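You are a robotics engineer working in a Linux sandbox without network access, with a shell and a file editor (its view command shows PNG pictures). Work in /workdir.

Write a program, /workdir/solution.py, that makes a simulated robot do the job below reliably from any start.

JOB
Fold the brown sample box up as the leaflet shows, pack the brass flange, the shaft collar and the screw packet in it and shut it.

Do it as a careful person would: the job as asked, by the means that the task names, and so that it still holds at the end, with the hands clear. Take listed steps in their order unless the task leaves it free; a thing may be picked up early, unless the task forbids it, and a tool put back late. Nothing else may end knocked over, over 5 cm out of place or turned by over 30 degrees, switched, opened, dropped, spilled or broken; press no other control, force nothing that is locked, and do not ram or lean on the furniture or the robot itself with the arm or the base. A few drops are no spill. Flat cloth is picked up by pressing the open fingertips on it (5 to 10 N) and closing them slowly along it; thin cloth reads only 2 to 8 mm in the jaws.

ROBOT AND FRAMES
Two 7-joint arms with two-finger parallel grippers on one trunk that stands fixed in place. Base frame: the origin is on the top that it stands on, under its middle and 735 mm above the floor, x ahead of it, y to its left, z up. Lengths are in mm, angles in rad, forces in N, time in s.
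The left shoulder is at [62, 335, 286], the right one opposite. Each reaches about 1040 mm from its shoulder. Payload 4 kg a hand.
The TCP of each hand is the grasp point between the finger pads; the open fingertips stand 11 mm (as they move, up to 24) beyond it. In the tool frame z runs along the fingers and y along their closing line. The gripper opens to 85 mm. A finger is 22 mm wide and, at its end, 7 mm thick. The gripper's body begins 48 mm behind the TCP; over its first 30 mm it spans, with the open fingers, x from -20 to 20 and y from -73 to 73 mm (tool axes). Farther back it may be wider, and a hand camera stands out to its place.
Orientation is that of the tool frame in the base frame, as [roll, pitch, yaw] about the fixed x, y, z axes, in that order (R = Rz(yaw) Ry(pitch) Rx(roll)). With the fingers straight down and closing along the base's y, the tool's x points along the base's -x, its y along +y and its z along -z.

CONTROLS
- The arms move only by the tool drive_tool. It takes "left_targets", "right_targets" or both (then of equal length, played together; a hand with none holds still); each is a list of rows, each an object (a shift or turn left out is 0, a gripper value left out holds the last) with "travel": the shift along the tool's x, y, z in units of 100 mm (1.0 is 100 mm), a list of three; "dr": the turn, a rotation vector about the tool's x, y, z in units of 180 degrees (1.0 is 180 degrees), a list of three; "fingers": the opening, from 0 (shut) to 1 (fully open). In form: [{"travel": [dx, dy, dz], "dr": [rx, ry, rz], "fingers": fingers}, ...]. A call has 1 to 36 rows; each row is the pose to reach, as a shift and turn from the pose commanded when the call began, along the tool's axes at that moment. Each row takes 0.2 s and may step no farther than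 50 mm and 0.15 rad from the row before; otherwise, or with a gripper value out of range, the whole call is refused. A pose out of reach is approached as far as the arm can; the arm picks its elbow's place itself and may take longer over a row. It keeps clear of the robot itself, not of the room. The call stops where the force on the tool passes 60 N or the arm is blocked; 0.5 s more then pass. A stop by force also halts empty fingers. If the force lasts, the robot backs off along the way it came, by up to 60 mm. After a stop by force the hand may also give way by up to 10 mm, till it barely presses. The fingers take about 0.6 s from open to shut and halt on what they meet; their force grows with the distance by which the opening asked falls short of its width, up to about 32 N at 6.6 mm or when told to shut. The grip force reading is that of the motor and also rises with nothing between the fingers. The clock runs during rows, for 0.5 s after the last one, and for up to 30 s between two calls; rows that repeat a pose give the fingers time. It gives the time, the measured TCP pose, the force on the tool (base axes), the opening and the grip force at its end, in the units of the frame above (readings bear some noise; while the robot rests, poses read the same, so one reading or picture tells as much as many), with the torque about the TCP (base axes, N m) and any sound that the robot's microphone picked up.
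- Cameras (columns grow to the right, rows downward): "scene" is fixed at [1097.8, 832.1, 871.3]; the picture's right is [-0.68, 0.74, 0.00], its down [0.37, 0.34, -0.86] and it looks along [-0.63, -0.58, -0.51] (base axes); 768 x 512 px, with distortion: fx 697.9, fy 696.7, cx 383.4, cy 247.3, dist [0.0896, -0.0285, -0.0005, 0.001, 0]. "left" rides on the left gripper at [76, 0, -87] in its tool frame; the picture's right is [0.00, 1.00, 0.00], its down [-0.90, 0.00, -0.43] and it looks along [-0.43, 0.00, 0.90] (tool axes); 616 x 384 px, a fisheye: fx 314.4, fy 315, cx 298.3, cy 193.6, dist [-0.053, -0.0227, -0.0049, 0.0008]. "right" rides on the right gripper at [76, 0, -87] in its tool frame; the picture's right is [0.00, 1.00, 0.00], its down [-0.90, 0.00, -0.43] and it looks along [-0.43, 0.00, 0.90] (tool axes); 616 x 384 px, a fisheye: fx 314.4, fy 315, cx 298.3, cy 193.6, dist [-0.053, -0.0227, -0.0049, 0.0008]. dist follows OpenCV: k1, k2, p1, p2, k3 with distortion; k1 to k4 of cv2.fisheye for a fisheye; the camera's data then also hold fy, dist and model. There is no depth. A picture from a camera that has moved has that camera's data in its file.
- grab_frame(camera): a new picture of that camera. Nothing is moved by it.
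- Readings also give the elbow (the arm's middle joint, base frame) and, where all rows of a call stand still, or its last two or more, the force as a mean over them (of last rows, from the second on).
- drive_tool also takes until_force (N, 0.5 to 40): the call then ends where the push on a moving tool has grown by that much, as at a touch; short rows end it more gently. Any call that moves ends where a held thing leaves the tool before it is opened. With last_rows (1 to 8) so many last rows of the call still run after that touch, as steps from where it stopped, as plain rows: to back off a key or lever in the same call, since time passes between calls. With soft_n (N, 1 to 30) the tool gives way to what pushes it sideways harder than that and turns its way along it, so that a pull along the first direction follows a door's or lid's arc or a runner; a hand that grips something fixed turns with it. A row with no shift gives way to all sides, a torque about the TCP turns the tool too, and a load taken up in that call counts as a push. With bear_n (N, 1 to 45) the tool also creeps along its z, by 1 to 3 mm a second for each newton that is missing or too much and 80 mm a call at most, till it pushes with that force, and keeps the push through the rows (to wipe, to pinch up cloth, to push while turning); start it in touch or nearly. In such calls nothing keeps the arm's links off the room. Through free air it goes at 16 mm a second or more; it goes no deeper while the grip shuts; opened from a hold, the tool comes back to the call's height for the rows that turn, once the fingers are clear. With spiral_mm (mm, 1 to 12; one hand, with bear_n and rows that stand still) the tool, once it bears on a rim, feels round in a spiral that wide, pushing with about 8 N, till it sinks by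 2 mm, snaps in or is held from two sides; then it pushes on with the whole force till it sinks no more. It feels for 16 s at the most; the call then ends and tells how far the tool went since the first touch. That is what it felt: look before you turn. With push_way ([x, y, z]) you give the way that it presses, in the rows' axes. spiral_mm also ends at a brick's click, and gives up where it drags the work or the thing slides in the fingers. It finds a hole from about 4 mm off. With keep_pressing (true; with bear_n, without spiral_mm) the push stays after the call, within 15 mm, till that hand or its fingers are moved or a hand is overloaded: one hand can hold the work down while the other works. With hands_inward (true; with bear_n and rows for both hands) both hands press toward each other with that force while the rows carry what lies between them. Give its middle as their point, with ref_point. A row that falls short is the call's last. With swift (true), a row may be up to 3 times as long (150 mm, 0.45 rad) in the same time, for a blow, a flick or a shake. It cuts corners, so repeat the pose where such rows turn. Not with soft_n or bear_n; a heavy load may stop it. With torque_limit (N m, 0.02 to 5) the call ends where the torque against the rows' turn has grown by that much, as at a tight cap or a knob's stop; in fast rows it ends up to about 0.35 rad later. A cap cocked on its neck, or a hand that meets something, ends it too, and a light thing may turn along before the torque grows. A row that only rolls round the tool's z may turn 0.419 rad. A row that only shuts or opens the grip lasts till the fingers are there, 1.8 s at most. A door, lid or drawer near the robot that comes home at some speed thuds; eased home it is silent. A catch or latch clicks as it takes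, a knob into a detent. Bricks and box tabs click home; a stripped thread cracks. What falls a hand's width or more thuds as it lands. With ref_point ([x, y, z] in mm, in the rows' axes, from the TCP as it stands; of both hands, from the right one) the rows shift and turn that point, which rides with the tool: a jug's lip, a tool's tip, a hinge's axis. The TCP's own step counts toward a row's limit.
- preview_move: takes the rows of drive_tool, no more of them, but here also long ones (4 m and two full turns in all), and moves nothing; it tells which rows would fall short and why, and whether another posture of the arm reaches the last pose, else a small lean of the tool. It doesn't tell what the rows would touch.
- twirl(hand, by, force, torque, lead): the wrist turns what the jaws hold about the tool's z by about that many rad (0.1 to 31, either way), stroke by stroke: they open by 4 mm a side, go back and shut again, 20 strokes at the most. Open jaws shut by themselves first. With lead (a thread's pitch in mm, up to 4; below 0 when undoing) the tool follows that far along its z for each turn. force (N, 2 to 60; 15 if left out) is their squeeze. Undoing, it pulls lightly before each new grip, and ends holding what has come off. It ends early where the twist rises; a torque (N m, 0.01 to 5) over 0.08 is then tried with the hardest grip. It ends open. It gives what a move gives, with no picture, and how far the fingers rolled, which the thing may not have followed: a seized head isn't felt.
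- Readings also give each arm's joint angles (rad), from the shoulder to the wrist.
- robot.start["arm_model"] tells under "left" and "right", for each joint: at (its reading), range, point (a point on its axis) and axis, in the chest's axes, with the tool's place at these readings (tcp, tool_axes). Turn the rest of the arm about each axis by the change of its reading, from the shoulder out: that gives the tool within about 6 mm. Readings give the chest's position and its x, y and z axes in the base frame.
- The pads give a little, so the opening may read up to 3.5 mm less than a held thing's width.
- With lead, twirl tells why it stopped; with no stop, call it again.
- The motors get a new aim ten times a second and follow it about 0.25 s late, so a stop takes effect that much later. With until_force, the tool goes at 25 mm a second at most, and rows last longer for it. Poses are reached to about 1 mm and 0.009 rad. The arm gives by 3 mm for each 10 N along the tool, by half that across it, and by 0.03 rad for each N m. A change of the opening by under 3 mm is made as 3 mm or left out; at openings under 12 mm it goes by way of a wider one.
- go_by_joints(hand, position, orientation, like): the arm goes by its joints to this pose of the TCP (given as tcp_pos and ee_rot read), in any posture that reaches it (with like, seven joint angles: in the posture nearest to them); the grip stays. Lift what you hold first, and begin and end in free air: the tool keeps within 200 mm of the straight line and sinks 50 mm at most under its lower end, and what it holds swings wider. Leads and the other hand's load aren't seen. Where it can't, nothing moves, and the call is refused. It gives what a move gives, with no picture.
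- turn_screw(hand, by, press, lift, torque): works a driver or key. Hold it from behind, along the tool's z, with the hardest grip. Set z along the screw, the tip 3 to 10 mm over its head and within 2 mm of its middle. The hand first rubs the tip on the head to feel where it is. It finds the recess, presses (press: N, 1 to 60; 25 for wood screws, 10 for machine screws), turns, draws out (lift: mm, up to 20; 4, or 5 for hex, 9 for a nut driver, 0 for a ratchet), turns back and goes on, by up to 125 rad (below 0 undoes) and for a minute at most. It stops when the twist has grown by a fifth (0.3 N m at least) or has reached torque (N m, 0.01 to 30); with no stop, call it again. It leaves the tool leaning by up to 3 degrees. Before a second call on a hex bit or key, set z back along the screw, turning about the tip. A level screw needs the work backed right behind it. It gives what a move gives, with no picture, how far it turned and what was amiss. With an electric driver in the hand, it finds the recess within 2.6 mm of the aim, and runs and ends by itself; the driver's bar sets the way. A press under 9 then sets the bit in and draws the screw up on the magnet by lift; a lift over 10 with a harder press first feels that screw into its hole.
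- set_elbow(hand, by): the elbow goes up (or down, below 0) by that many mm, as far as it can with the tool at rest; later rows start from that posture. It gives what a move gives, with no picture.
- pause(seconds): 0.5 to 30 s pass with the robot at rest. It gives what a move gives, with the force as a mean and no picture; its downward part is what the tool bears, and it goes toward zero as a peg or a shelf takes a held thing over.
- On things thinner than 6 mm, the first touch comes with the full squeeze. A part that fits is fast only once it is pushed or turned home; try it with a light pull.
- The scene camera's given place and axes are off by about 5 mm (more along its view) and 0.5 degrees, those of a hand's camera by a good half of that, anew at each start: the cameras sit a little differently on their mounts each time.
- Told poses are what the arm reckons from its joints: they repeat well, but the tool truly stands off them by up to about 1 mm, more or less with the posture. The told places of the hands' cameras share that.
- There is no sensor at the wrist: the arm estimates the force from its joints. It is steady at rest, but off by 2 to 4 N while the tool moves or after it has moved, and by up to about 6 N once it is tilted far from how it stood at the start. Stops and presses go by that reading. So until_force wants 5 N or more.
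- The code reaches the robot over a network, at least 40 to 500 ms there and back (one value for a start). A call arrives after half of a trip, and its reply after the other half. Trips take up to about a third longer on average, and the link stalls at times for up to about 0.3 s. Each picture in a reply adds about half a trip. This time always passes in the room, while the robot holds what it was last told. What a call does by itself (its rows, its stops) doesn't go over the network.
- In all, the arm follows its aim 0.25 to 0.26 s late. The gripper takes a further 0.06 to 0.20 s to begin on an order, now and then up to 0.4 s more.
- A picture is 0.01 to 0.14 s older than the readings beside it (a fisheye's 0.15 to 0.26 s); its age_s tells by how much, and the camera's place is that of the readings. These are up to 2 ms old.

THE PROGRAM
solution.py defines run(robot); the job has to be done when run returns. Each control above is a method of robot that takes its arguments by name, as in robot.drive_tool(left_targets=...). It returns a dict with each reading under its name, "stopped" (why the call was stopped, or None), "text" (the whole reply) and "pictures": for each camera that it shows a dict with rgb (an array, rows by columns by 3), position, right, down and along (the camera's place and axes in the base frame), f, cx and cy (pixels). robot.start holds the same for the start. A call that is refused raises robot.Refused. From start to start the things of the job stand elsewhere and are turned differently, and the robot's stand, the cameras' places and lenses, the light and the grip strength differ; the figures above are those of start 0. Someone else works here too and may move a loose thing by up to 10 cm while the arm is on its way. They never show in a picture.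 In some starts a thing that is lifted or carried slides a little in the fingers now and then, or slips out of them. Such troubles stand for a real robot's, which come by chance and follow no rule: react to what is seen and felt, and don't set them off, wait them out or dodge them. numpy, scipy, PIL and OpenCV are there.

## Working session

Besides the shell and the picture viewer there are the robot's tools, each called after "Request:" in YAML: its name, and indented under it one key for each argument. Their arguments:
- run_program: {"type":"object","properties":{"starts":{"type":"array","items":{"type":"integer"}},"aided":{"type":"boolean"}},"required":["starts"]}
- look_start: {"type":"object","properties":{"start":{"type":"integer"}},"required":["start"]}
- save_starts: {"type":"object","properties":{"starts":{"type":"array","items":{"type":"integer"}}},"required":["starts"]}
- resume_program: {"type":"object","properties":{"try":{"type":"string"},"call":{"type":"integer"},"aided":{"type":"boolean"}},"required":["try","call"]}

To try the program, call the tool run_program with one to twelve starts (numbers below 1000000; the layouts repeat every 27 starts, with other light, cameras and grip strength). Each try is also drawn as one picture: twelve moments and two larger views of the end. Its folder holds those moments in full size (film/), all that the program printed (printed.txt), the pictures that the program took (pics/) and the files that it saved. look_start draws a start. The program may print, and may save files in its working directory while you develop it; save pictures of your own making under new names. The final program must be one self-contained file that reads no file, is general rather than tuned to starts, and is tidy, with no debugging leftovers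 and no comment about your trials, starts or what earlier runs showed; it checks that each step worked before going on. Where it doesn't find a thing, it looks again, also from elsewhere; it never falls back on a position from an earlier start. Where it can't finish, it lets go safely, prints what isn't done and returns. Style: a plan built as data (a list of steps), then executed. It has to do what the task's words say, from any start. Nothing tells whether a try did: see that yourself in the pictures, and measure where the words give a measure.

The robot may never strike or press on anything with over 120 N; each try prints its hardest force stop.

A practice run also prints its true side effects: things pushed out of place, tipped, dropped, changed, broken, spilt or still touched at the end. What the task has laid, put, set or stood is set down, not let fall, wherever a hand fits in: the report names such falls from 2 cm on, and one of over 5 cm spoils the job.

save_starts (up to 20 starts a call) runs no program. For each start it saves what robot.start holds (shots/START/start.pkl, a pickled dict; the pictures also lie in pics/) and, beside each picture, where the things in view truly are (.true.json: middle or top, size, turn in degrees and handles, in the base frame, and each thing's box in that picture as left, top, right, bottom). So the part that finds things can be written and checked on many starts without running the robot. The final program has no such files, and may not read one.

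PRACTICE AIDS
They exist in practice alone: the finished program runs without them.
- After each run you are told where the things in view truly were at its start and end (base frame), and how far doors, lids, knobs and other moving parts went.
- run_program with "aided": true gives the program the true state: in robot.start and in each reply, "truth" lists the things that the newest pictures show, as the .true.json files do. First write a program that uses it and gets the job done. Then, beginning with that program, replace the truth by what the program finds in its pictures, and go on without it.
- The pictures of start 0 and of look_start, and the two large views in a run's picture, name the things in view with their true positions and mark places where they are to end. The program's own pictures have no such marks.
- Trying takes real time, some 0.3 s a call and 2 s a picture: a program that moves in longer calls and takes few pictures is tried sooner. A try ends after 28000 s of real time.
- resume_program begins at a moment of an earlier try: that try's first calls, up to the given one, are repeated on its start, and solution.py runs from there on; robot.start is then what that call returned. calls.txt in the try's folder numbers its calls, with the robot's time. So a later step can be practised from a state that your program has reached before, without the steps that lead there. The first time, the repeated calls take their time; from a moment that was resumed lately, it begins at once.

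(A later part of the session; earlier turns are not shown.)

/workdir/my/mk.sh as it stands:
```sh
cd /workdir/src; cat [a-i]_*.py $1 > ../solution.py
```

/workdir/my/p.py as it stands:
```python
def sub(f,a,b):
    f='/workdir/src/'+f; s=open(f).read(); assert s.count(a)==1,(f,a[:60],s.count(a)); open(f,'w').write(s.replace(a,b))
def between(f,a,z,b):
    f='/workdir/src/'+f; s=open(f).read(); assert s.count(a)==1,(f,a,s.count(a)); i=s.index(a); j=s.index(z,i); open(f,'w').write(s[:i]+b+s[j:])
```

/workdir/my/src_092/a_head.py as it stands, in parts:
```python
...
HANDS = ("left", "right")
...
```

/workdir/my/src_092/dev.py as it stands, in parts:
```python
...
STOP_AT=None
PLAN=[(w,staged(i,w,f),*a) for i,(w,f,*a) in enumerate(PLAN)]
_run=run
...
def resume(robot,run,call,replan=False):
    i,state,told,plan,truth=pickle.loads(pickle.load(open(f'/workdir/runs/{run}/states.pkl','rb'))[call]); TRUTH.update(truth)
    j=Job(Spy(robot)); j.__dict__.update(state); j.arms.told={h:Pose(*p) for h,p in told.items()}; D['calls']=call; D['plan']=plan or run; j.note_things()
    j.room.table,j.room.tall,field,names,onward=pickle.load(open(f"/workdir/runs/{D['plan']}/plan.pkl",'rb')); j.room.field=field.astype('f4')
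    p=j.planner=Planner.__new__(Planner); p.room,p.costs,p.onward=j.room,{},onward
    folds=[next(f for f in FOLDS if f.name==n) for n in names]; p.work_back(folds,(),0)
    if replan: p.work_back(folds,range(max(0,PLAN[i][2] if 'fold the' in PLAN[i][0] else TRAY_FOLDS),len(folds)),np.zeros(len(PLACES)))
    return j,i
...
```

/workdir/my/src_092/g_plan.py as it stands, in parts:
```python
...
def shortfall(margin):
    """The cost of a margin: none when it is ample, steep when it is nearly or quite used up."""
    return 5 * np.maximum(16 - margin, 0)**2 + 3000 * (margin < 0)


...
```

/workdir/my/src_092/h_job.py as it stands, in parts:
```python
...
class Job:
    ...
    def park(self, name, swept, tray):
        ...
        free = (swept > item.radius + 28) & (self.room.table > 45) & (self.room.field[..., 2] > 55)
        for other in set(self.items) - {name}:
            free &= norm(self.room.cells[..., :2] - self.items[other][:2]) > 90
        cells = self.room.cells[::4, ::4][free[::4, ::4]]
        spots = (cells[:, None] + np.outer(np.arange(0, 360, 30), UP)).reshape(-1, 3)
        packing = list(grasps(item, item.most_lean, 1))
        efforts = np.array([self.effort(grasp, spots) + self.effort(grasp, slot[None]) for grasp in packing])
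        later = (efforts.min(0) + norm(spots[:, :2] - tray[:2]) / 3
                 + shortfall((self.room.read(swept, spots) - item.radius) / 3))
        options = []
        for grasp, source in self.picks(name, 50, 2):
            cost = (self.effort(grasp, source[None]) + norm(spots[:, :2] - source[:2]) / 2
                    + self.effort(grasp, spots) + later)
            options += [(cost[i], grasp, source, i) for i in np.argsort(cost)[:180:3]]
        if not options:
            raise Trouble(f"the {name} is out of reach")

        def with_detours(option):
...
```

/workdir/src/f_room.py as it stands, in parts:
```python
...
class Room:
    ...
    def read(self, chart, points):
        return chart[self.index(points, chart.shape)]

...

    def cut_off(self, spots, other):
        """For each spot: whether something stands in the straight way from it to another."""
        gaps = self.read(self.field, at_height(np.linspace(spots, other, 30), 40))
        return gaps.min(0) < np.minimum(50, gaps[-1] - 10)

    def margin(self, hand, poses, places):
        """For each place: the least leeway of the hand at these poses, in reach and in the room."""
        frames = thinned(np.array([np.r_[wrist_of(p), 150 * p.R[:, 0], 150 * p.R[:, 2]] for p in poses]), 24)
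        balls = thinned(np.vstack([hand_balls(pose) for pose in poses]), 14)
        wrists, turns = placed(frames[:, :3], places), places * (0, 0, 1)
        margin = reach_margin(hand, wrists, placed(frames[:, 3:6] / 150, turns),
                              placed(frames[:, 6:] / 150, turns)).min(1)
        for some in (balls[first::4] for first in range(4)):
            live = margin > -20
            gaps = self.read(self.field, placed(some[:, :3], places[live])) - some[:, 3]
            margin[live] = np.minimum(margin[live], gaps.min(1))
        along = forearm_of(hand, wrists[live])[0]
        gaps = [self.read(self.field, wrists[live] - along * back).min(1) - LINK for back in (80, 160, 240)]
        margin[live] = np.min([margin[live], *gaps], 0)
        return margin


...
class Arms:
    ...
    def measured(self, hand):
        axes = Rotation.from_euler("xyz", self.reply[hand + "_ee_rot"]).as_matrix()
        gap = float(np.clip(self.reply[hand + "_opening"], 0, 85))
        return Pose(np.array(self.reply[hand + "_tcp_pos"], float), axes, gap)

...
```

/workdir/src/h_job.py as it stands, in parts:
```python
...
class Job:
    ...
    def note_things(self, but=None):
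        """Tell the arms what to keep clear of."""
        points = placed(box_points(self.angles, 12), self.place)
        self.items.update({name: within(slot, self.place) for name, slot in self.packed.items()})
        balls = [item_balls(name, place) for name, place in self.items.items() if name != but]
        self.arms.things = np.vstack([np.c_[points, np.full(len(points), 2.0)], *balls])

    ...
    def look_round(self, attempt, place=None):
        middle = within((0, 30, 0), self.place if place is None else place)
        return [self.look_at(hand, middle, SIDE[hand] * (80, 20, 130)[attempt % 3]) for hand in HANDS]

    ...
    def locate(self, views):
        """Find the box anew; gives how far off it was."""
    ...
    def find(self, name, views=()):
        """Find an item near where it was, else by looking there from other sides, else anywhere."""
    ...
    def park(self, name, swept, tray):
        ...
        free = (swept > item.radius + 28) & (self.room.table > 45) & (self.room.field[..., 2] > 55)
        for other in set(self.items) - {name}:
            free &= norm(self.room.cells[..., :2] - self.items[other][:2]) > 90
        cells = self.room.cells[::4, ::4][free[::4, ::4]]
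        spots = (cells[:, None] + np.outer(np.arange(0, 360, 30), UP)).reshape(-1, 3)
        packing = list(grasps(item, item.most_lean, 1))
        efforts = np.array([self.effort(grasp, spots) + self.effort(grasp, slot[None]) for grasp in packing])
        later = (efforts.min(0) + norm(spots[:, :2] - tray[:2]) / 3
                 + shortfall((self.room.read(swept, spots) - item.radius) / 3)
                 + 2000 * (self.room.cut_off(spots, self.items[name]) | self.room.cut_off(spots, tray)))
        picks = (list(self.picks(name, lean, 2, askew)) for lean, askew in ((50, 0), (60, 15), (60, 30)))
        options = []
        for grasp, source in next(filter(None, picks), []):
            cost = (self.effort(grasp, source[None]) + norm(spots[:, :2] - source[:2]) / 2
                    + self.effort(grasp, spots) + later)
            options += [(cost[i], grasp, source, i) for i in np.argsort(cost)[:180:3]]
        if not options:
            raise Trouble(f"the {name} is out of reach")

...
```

```bash
cd /workdir; cat > /tmp/e.py <<'E'
exec(open('/workdir/my/p.py').read())
f='h_job.py'
sub(f,'''                 + shortfall((self.room.read(swept, spots) - item.radius) / 3)
                 + 2000 * (self.room.cut_off(spots, self.items[name]) | self.room.cut_off(spots, tray)))
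''','''                 + shortfall((self.room.read(swept, spots) - item.radius) / 3))
''')
between('f_room.py','    def cut_off(','    def margin(self, hand, poses, places):','')
E
python /tmp/e.py; diff -r src my/src_092; cat src/dev.py; sh my/mk.sh dev.py
```

```text
diff -r src/h_job.py my/src_092/h_job.py
285,289c285,286
<     def picks(self, name, most_lean, sides, askew=0):
<         """Grasps that reach the item where it lies, each with the item's yaw that suits it best.
< 
<         A round item has any yaw; an oblong one turns straight in fingers that close on it a little askew.
<         """
---
>     def picks(self, name, most_lean, sides):
>         """Grasps that reach the item where it lies, each with the item's yaw that suits it best."""
291,292c288
<         places = np.array([(x, y, yaw + a) for a in range(0, 360, 15)
<                            if len(item.widths) == 1 or abs(wrap(2 * a)) <= 2 * askew])
---
>         places = np.array([(x, y, yaw + a) for a in range(0, 360, 180 if len(item.widths) > 1 else 15)])
400d395
<         picks = (list(self.picks(name, lean, 2, askew)) for lean, askew in ((50, 0), (60, 15), (60, 30)))
402c397
<         for grasp, source in next(filter(None, picks), []):
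---
>         for grasp, source in self.picks(name, 50, 2):
Only in src: x3.py


# ---- dev hooks
import pickle, time
np.set_printoptions(precision=1, suppress=True, linewidth=200)
LOG=open('log.txt','w'); REC=[]; TRUTH={}; D={'step':'','calls':0,'t0':time.time()}
def log(*a): print(*a,file=LOG,flush=True)
def short(n): return ''.join(w[0] for w in n.split())
class Spy:
    def __init__(s,r): s._r=r; s.Refused=r.Refused; s.start=r.start
    def __getattr__(s,n):
        def f(**k):
            r=getattr(s._r,n)(**k); D['calls']+=1; D['t']=r.get('t',D.get('t'))
            if n=='grab_frame':
                D['truth']=r.get('truth') or []
                for t in D['truth']: TRUTH[t['name'].replace('brown sample box ','')]=t
            else:
                if r['stopped']: log('   STOP',D['calls'],n,r['stopped'][:90])
                if 'short by' in r['text']: log('   SHORT',D['calls'],[l for l in r['text'].split('\n') if 'short by' in l][0][:160])
                if 'heard' in r['text']: log('   HEARD',D['calls'],[l for l in r['text'].split('\n') if 'heard' in l][0][:80])
                if n=='set_elbow': D['elbows']=D.get('elbows',0)+1
                if n=='go_by_joints': log('  ',n,k['hand'],np.round(r[k['hand']+'_joint angles'],2).tolist())
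                for h in HANDS:
                    q=np.array(r[h+'_joint angles'])
                    if h+'_targets' in k:
                        if q[1]<0.03 or abs(q[6])>2.9 or abs(q[4])>2.6 or abs(q[2])>1.3: log('   JOINTS',D['calls'],h,q.round(2).tolist())
                        D['fmax']=max(D.get('fmax',0),norm(np.array(r[h+'_wrist_force'])))
            return r
        return f
def true_angles(): return {n:t['now'] for n,t in TRUTH.items() if 'now' in t}
_view=Job.view
def view(s,c):
    v=_view(s,c); v.n=len(REC); D['views']=D.get('views',[])[-1:]+[v]
    REC.append(dict(camera=c,pic={k:x for k,x in v.picture.items() if k!='rgb'},jpg=cv2.imencode('.png',v.picture['rgb'])[1],truth=D['truth'],step=D['step'],place=s.place,angles=dict(s.angles),items=dict(s.items),mounts={k:m.copy() for k,m in s.mounts.items()},balls=v.in_the_way,tints=dict(s.tints),call=D['calls']))
    return v
Job.view=view
def err(s):
    b=TRUTH.get('brown sample box')
    return np.r_[s.place[:2]-b['centre'][:2],wrap(s.place[2]-b['yaw'])] if b else ''
_fit=fit_box
def fit_box(*a,**k):
    f=_fit(*a,**k); D['fits']=D.get('fits','')+f' {len(f.found)}/{len(f.missed)}/{f.spread:.2f}'; return f
def wrap_method(name,after):
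    f=getattr(Job,name)
    def g(s,*a):
        r=f(s,*a); after(s,r,*a); return r
    g.__name__=name; setattr(Job,name,g)
def fits(): return D.pop('fits','')
wrap_method('locate',lambda s,r,v,*sh: log('  loc',D['calls'],f'v{len(REC)-1}',s.place,'err',err(s),f'moved {r:.1f}',fits()))
wrap_method('find',lambda s,r,n,v=(): log('  find',D['calls'],f'v{len(REC)-1}',n[6:],r,'err',r[:2]-TRUTH[n]['centre'][:2] if n in TRUTH else '',wrap(2*(r[2]-TRUTH[n]['yaw']+90))/2 if 'pack' in n and n in TRUTH else ''))
wrap_method('calibrate',lambda s,r: log('  cal',s.place,'err',err(s),fits(),s.mounts['left'].round(2).tolist(),s.mounts['right'].round(2).tolist()))
wrap_method('survey',lambda s,r: log('  survey',s.place,'err',err(s),fits()))
wrap_method('bring',lambda s,r,k: log('  way',D['calls'],[w is r[0] for w in s.planner.folds[k].ways].index(True),r[1],'margin %.0f'%s.planner.fold_margins(k,s.place[None]).max()))
_fold=Job.fold
def fold(s,k):
    try: _fold(s,k)
    finally: log('  true',{short(n):int(a) for n,a in true_angles().items() if abs(a)>2},'\n  mine',{short(n):int(a) for n,a in s.angles.items()},'fmax %.0f'%D.pop('fmax',0))
Job.fold=fold
_grip=Arms.grip
def grip(s,h,g):
    r=_grip(s,h,g)
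    if g==0: log('  grip',D['calls'],h,r,s.reply[h+'_gripper_force'],tip_of(s.measured(h)),s.reply[h+'_wrist_force'])
    return r
Arms.grip=grip
def before(name,text):
    f=getattr(Job,name)
    def g(s,*a): log('  '+name,D['calls'],text(s,*a)); return f(s,*a)
    setattr(Job,name,g)
before('transfer',lambda s,n,g,a,b,fl=0:f'{n[6:]} {g.hand} lean {g.lean} w {g.width} {a} -> {b}')
_gone=Job.box_is_gone
def gone(s,*hs):
    r=_gone(s,*hs); e=[find_edges(v,s.place,s.angles,4) for v in D['views'][-len(hs):]]
    if r or len(hs)>1: log('  gone' if r else '  there',D['calls'],f'v{len(REC)-1}',[(len(x.panel),len(x.missed)) for x in e],err(s),[tip_of(s.arms.told[h]) for h in HANDS if len(s.arms.load[h])])
    return r
Job.box_is_gone=gone
before('slide',lambda s,sl:f'{sl.hand} {sl.grip.p[0]:.0f} n={len(sl.places)} -> {sl.places[-1]}')
before('drag',lambda s,w:f'{w}'); before('shove',lambda s,w:f'{w:.0f}')
_drive=Arms.drive
def drive(s,h,rows,o):
    n=_drive(s,h,rows,o); m=s.measured(h); d=m.p-rows[-1].p; a=norm(Rotation.from_matrix(m.R.T@rows[-1].R).as_rotvec(degrees=True))
    if tip_of(m)[2]>80 and (norm(d)>1 or a>.7): log('  mine sync',D['calls'],h,d,'%.1f'%a)
    return n
Arms.drive=drive
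_perform=Job.perform
def perform(s,hands,st):
    A=s.arms; de=[norm(A.reply[h+'_elbow']-(wrist_of(A.measured(h))-FOREARM*forearm_of(h,wrist_of(A.measured(h)))[0])) for h in HANDS]
    if len(st)==1 and max(de)>45: log('  elbows',np.round(de))
    return _perform(s,hands,st)
Job.perform=perform
STATES={}
def staged(i,what,f):
    def g(job,*a):
        D['step']=what; log(f"{what} [call {D['calls']} t={D.get('t',0):.0f} real={time.time()-D['t0']:.0f}]")
        STATES[D['calls']]=pickle.dumps((i,{k:v for k,v in job.__dict__.items() if k not in('room','arms','planner','overviews')},{h:tuple(p) for h,p in job.arms.told.items()},D.get('plan'),TRUTH))
        pickle.dump(STATES,open('states.pkl','wb'))
        if what==STOP_AT: raise SystemExit
        try: r=getattr(job,f.__name__)(*a)
        except Trouble as e: log('  TROUBLE',D['calls'],str(e)[:90]); raise
        if f.__name__=='lay_out':
            p=job.planner; pickle.dump((job.room.table.astype('f4'),job.room.tall.astype('f4'),job.room.field.astype('f2'),[f.name for f in p.folds],p.onward),open('plan.pkl','wb'))
        return r
    return g
STOP_AT=None
PLAN=[(w,staged(i,w,f),*a) for i,(w,f,*a) in enumerate(PLAN)]
_run=run
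def run(robot):
    try: _run(Spy(robot))
    except SystemExit: pass
    finally: pickle.dump(REC,open('rec.pkl','wb'))
def resume0(robot,run,v,call):
    r=pickle.load(open(f'/workdir/runs/{run}/rec.pkl','rb'))[v]; j=Job(Spy(robot)); j.place,j.angles,j.items=r['place'],r['angles'],r['items']; j.mounts.update(r['mounts']); j.note_things(); D['calls']=call; return j
def resume(robot,run,call,replan=False):
    i,state,told,plan,truth=pickle.loads(pickle.load(open(f'/workdir/runs/{run}/states.pkl','rb'))[call]); TRUTH.update(truth)
    j=Job(Spy(robot)); j.__dict__.update(state); j.arms.told={h:Pose(*p) for h,p in told.items()}; D['calls']=call; D['plan']=plan or run; j.note_things()
    j.room.table,j.room.tall,field,names,onward=pickle.load(open(f"/workdir/runs/{D['plan']}/plan.pkl",'rb')); j.room.field=field.astype('f4')
    p=j.planner=Planner.__new__(Planner); p.room,p.costs,p.onward=j.room,{},onward
    folds=[next(f for f in FOLDS if f.name==n) for n in names]; p.work_back(folds,(),0)
    if replan: p.work_back(folds,range(max(0,PLAN[i][2] if 'fold the' in PLAN[i][0] else TRAY_FOLDS),len(folds)),np.zeros(len(PLACES)))
    return j,i
def go_on(run_name,call,stop=None,replan=False):
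    def run(robot):
        global Job,PLAN,STOP_AT
        j,i=resume(robot,run_name,call,replan); Job=lambda r:j; PLAN=PLAN[i:]; STOP_AT=stop
        try: _run(None)
        except SystemExit: pass
        finally: pickle.dump(REC,open('rec.pkl','wb'))
    return run
def ang(): return ' '.join(f'{short(n)}={a:.0f}' for n,a in true_angles().items() if abs(a)>.4)
def tplace(): b=TRUTH['brown sample box']; return np.r_[b['centre'][:2],b['yaw']]
def watch(j,k,fine=(),upto=None,pick=None):
    ways=FOLDS[k].ways; m=way_margins(j.room,ways,j.place[None])[...,0]; i,w=pick or np.unravel_index(np.argmax(m.clip(None,14)),m.shape)
    way=ways[i]; A=j.arms; hands={'work':HANDS[w],'hold':HANDS[1-w]}; j.hover(hands,way); log(FOLDS[k].name,len(ways),i,w,'%.0f'%m.max())
    play(j,hands,way[:upto],fine); return hands
def play(j,hands,way,fine=()):
    A=j.arms; old={}
    for n,st in enumerate(way):
        h=hands[st.role]; P=[carried(p,j.place) for p in st.poses]
        for part in ([[p] for p in P] if n in fine else [P]):
            try: A.move(h,part,st.step)
            except Trouble as e: log('TROUBLE',str(e)[:60])
            F=turn(-UP*j.place[2])@A.reply[h+'_wrist_force']; o=A.reply[h+'_opening']; t=in_box_frame(tip_of(A.measured(h)),j.place)
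            if not st.press:
                j.view(hands['work']); now={short(a):round(b) for a,b in true_angles().items()}; now['|']=str(tplace().astype(int))
                log(f"#{D['calls']} s{n}{st.role[0]} v{len(REC)-1}",t.round().astype(int),'F',F.round().astype(int),f'o{o:.0f}',' '.join(f'{a}={b}' for a,b in now.items() if old.get(a,0)!=b)); old=now
        if st.press: A.press(h,st.press); j.view(h) if n else 0; log('  pressed',in_box_frame(tip_of(A.measured(h)),j.place),A.reply[h+'_wrist_force'],ang() if n else '')
        if st.dwell: A.wait(st.dwell)
def saving(f):
    def run(robot):
        try: f(robot)
        finally: pickle.dump(REC,open('rec.pkl','wb'))
    return run
TRIES=6

def quick(j,hands,way,off=(0,0),see=()):
    A=j.arms; place=within((*off,0),j.place)
    for n,st in enumerate(way):
        h=hands[st.role]
        try: A.move(h,[carried(p,place) for p in st.poses],st.step)
        except Trouble as e: log('TROUBLE',str(e)[:60])
        if st.press: A.press(h,st.press)
        F=turn(-UP*j.place[2])@A.reply[h+'_wrist_force']; o=A.reply[h+'_opening']; t=in_box_frame(tip_of(A.measured(h)),place)
        if n in see: j.view(hands['work'])
        log(f"s{n}{st.role[0]}",t.round().astype(int),'F',F.round().astype(int),f'o{o:.0f}',' '.join(w for w in ang().split() if w[:2] in SHOW) if n in see else '')
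        if st.dwell: A.wait(st.dwell)
SHOW=('fw','wt','iw')
```

Request:
run_program:
  starts: [157]

```text
start 157: the program ran to its end; ended at 929 s after 439 calls; force stops 0; side effects: none; picture: runs/096_start157/film.png
truly, at the start (base frame, mm): brown sample box middle [132.0, -32.0, 2.0], turned -97.0 degrees; brass flange middle [8.0, 232.0, 9.0], turned -176.0 degrees; brown sample box inside top [134.0, -32.0, 3.0], turned -97.0 degrees; shaft collar middle [147.0, 130.0, 9.0], turned 36.0 degrees; screw packet middle [98.0, -224.0, 9.0], turned -134.0 degrees; brown sample box lid flap middle [368.0, -60.0, 2.0], turned to 0.0 degrees (shut 90.0, open 0.0); brown sample box right lid wing middle [287.0, -139.0, 2.0], turned to 0.0 degrees (shut 90.0, open 0.0); brown sample box lid middle [295.0, -51.0, 2.0], turned to -0.0 degrees (shut 90.0, open 0.0); brown sample box left lid wing middle [308.0, 36.0, 2.0], turned to 0.0 degrees (shut 90.0, open 0.0); brown sample box left back ear middle [227.0, 56.0, 2.0], turned to 0.0 degrees (shut 90.0, open 0.0); brown sample box right back ear middle [204.0, -140.0, 2.0], turned to 0.0 degrees (shut 90.0, open 0.0); brown sample box back wall middle [216.0, -42.0, 2.0], turned to -0.0 degrees (shut 90.0, open 0.0); leaflet middle [338.0, -448.0, 133.0], turned -89.0 degrees; brown sample box left side middle [144.0, 66.0, 2.0], turned to -0.0 degrees (shut 90.0, open 0.0)
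truly, at the end (base frame, mm): leaflet middle [338.0, -448.0, 133.0], turned -89.0 degrees; brown sample box wall top middle [285.0, 219.0, 46.0], turned to 93.7 degrees (shut 90.0, open 0.0); brown sample box front wall middle [285.0, 222.0, 24.0], turned to 89.4 degrees (shut 90.0, open 0.0); brown sample box lid flap middle [284.0, 210.0, 29.0], turned to 86.8 degrees (shut 90.0, open 0.0); brown sample box inner wall middle [285.0, 215.0, 24.0], turned to 85.4 degrees (shut 90.0, open 0.0)
truly, parts that move: brown sample box lid flap turns from 90 (shut) to 0 (open) degrees: 0 at the start, 0 to 138.3 on the way, 86.8 at the end; brown sample box right lid wing turns from 90 (shut) to 0 (open) degrees: 0 at the start, 0 to 164.9 on the way, 88.6 at the end; brown sample box lid turns from 90 (shut) to 0 (open) degrees: -0 at the start, -0.3 to 96.4 on the way, 92.7 at the end; brown sample box left lid wing turns from 90 (shut) to 0 (open) degrees: 0 at the start, 0 to 167 on the way, 90.3 at the end; brown sample box left back ear turns from 90 (shut) to 0 (open) degrees: 0 at the start, -58.2 to 165.2 on the way, 89.4 at the end; brown sample box right back ear turns from 90 (shut) to 0 (open) degrees: 0 at the start, -59.6 to 168.5 on the way, 89.4 at the end; brown sample box back wall turns from 90 (shut) to 0 (open) degrees: -0 at the start, -1 to 89.3 on the way, 87.1 at the end; brown sample box left side turns from 90 (shut) to 0 (open) degrees: -0 at the start, -0 to 154.3 on the way, 91.3 at the end
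Trying to pack the brass flange: the brass flange has been moved.
The box is folded, packed and shut.
```

```bash
cd /workdir; grep "^pack" runs/096_start157/log.txt; C=$(grep "^pack the screw" runs/096_start157/log.txt | head -1 | sed 's/.*call \([0-9]*\).*/\1/'); cat > src/x4.py <<E

def run(robot):
    global Job,PLAN,STOP_AT
    j,i=resume(robot,'096_start157',$C); j.arms.told={h:j.arms.measured(h) for h in HANDS}
    j.place=np.array([257,65,19.]); j.items['screw packet']=np.array([150,-280,-141-90.]); j.note_things(); j.locate(j.look_round(0)); j.find('screw packet')
    Job=lambda r:j; PLAN=PLAN[i:]; STOP_AT='fold the right lid wing'
    try: _run(None)
    except SystemExit: pass
    finally: pickle.dump(REC,open('rec.pkl','wb'))
E
sh my/mk.sh "dev.py x4.py"; grep -E "loc" runs/096_start157/log.txt | tail -12 | cut -c1-80
```

```text
pack the brass flange [call 225 t=504 real=536]
pack the brass flange [call 239 t=528 real=555]
pack the shaft collar [call 268 t=594 real=623]
pack the screw packet [call 290 t=619 real=651]
  loc 320 v85 [256.3  63.5  19.7] err  moved 1.2  319/2/0.22
  loc 334 v88 [253.7  62.8  19. ] err  moved 3.2  296/0/0.21 296/0/0.21
  loc 342 v90 [253.6  63.3  19. ] err  moved 0.5  251/3/0.24
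  loc 356 v93 [254.1  62.5  18.9] err  moved 1.0  249/1/0.27 247/1/0.26
  loc 362 v94 [253.4  63.4  19.2] err  moved 1.4  180/11/0.27
  loc 375 v96 [ 280.   160.6 -180.3] err  moved 0.9  348/2/0.34
  loc 383 v98 [ 280.9  161.3 -180.5] err  moved 1.3  251/0/0.23
  loc 396 v101 [ 281.5  160.3 -180.7] err  moved 1.2  210/1/0.28 209/1/0.28
  loc 403 v103 [ 282.1  160.2 -180.5] err  moved 0.7  200/2/0.26
  loc 413 v106 [ 281.5  160.8 -180.9] err  moved 1.2  182/2/0.29 184/1/0.31
  loc 417 v108 [ 282.1  160.6 -180.8] err  moved 0.6  197/2/0.30
  loc 437 v111 [ 282.1  160.4 -183.5] err  moved 6.8  214/0/0.38 214/0/0.38
```

Request:
resume_program:
  try: "095_start157"
  call: 355

```text
start 157: the program ran to its end; ended at 797 s after 62 calls; force stops 0; side effects: none; picture: runs/097_start157/film.png
truly, at the start (base frame, mm): brown sample box middle [132.0, -32.0, 2.0], turned -97.0 degrees; brass flange middle [8.0, 232.0, 9.0], turned -176.0 degrees; brown sample box inside top [134.0, -32.0, 3.0], turned -97.0 degrees; shaft collar middle [147.0, 130.0, 9.0], turned 36.0 degrees; screw packet middle [98.0, -224.0, 9.0], turned -134.0 degrees; brown sample box lid flap middle [368.0, -60.0, 2.0], turned to 0.0 degrees (shut 90.0, open 0.0); brown sample box right lid wing middle [287.0, -139.0, 2.0], turned to 0.0 degrees (shut 90.0, open 0.0); brown sample box lid middle [295.0, -51.0, 2.0], turned to -0.0 degrees (shut 90.0, open 0.0); brown sample box left lid wing middle [308.0, 36.0, 2.0], turned to 0.0 degrees (shut 90.0, open 0.0); brown sample box left back ear middle [227.0, 56.0, 2.0], turned to 0.0 degrees (shut 90.0, open 0.0); brown sample box right back ear middle [204.0, -140.0, 2.0], turned to 0.0 degrees (shut 90.0, open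 0.0); brown sample box back wall middle [216.0, -42.0, 2.0], turned to -0.0 degrees (shut 90.0, open 0.0); leaflet middle [338.0, -448.0, 133.0], turned -89.0 degrees; brown sample box left side middle [144.0, 66.0, 2.0], turned to -0.0 degrees (shut 90.0, open 0.0)
truly, at the end (base frame, mm): brown sample box middle [257.0, 65.0, 2.0], turned 19.0 degrees; brass flange middle [211.0, 68.0, 12.0], turned -37.0 degrees; brown sample box inside top [257.0, 67.0, 3.0], turned 19.0 degrees; shaft collar middle [289.0, 95.0, 12.0], turned -155.0 degrees; screw packet middle [266.0, 42.0, 12.0], turned 20.0 degrees; brown sample box wall top middle [276.0, 10.0, 46.0], turned to 93.3 degrees (shut 90.0, open 0.0); brown sample box inner wall middle [275.0, 14.0, 24.0], turned to 85.8 degrees (shut 90.0, open 0.0); brown sample box front wall middle [277.0, 7.0, 24.0], turned to 89.4 degrees (shut 90.0, open 0.0); brown sample box right side middle [329.0, 90.0, 24.0], turned to 91.7 degrees (shut 90.0, open 0.0); brown sample box left side middle [186.0, 41.0, 24.0], turned to 91.7 degrees (shut 90.0, open 0.0); brown sample box left back ear middle [190.0, 105.0, 23.0], turned to 87.2 degrees (shut 90.0, open 0.0); brown sample box right back ear middle [286.0, 138.0, 23.0], turned to 86.7 degrees (shut 90.0, open 0.0); brown sample box back wall middle [230.0, 145.0, 2.0], turned to 0.0 degrees (shut 90.0, open 0.0); brown sample box lid middle [204.0, 220.0, 2.0], turned to 0.0 degrees (shut 90.0, open 0.0); brown sample box right lid wing middle [287.0, 251.0, 2.0], turned to 0.0 degrees (shut 90.0, open 0.0); brown sample box left lid wing middle [119.0, 193.0, 2.0], turned to 0.6 degrees (shut 90.0, open 0.0)
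truly, parts that move: brown sample box lid flap turns from 90 (shut) to 0 (open) degrees: 0 at the start, 0 to 0.4 on the way, 0.3 at the end; brown sample box right lid wing turns from 90 (shut) to 0 (open) degrees: 0 at the start, 0 to 0.2 on the way, 0 at the end; brown sample box lid turns from 90 (shut) to 0 (open) degrees: -0 at the start, -0.2 to 0.2 on the way, 0 at the end; brown sample box left lid wing turns from 90 (shut) to 0 (open) degrees: 0 at the start, 0 to 0.6 on the way, 0.6 at the end; brown sample box left back ear turns from 90 (shut) to 0 (open) degrees: 0 at the start, -56.8 to 168 on the way, 87.2 at the end; brown sample box right back ear turns from 90 (shut) to 0 (open) degrees: 0 at the start, -60 to 165.3 on the way, 86.7 at the end; brown sample box back wall turns from 90 (shut) to 0 (open) degrees: -0 at the start, -0.9 to 0.4 on the way, 0 at the end; brown sample box left side turns from 90 (shut) to 0 (open) degrees: -0 at the start, -0 to 153.9 on the way, 91.7 at the end
```

```bash
cd /workdir; cut -c1-150 runs/097_start157/log.txt
```

```text
  loc 296 v1 [257.   65.6  19.2] err  moved 0.8  350/3/0.32
   JOINTS 305 left [-0.59, 0.22, 1.32, 1.74, -0.22, 1.36, 1.6]
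  mine sync 305 left [-0.6 -0.4 -2.3] 0.4
  mine sync 310 right [ 1.2 -0.4 -0.7] 0.3
  mine sync 315 left [-1.3 -0.8 -0.5] 0.1
  mine sync 317 right [ 0.4  0.7 -1.2] 0.3
  find 318 v11 packet [ 149.3 -279.9  128.7] err  
pack the screw packet [call 318 t=743 real=685]
  transfer 318 packet left lean 30 w 36 [ 149.3 -279.9  323.7] -> [130.   0. 210.]
  mine sync 319 left [-1.9  0.4  0.2] 0.3
  find 320 v12 packet [ 149.4 -282.6  129.3] err  
  grip 323 left 35.6 26.4 [ 145.6 -288.2   12.3] [-0.5, 1.4, 2.9]
  find 330 v13 packet [131.   -3.5  29.7] err  
  transfer 330 packet left lean 0 w 55 [131.   -3.5 209.7] -> [264.9  43.  109.2]
  mine sync 331 left [-1.3 -0.4  0.2] 0.4
  find 332 v14 packet [131.2  -5.2  29.1] err  
  mine sync 333 left [ 0.6  0.7 -0.6] 0.2
  grip 335 left 54.0 26.8 [131.2  -5.3   6.2] [-1.6, 1.2, -0.4]
  there 341 v16 [(40, 5), (49, 4)]  [array([159.8,   4.9,  17.1])]
  there 344 v18 [(69, 0), (76, 3)]  [array([264.9,  43. ,  53.8])]
  mine sync 348 left [ 0.1  0.8 -0.7] 0.5
  find 350 v19 packet [264.5  46.2 108.4] err  
  loc 352 v21 [256.6  65.7  18.8] err  moved 1.3  208/3/0.34
fold the right lid wing [call 352 t=796 real=751]
```

```bash
cd /workdir
rm -rf my/src_098; cp -r src my/src_098; sh my/mk.sh dev.py
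```

```text
(no output)
```

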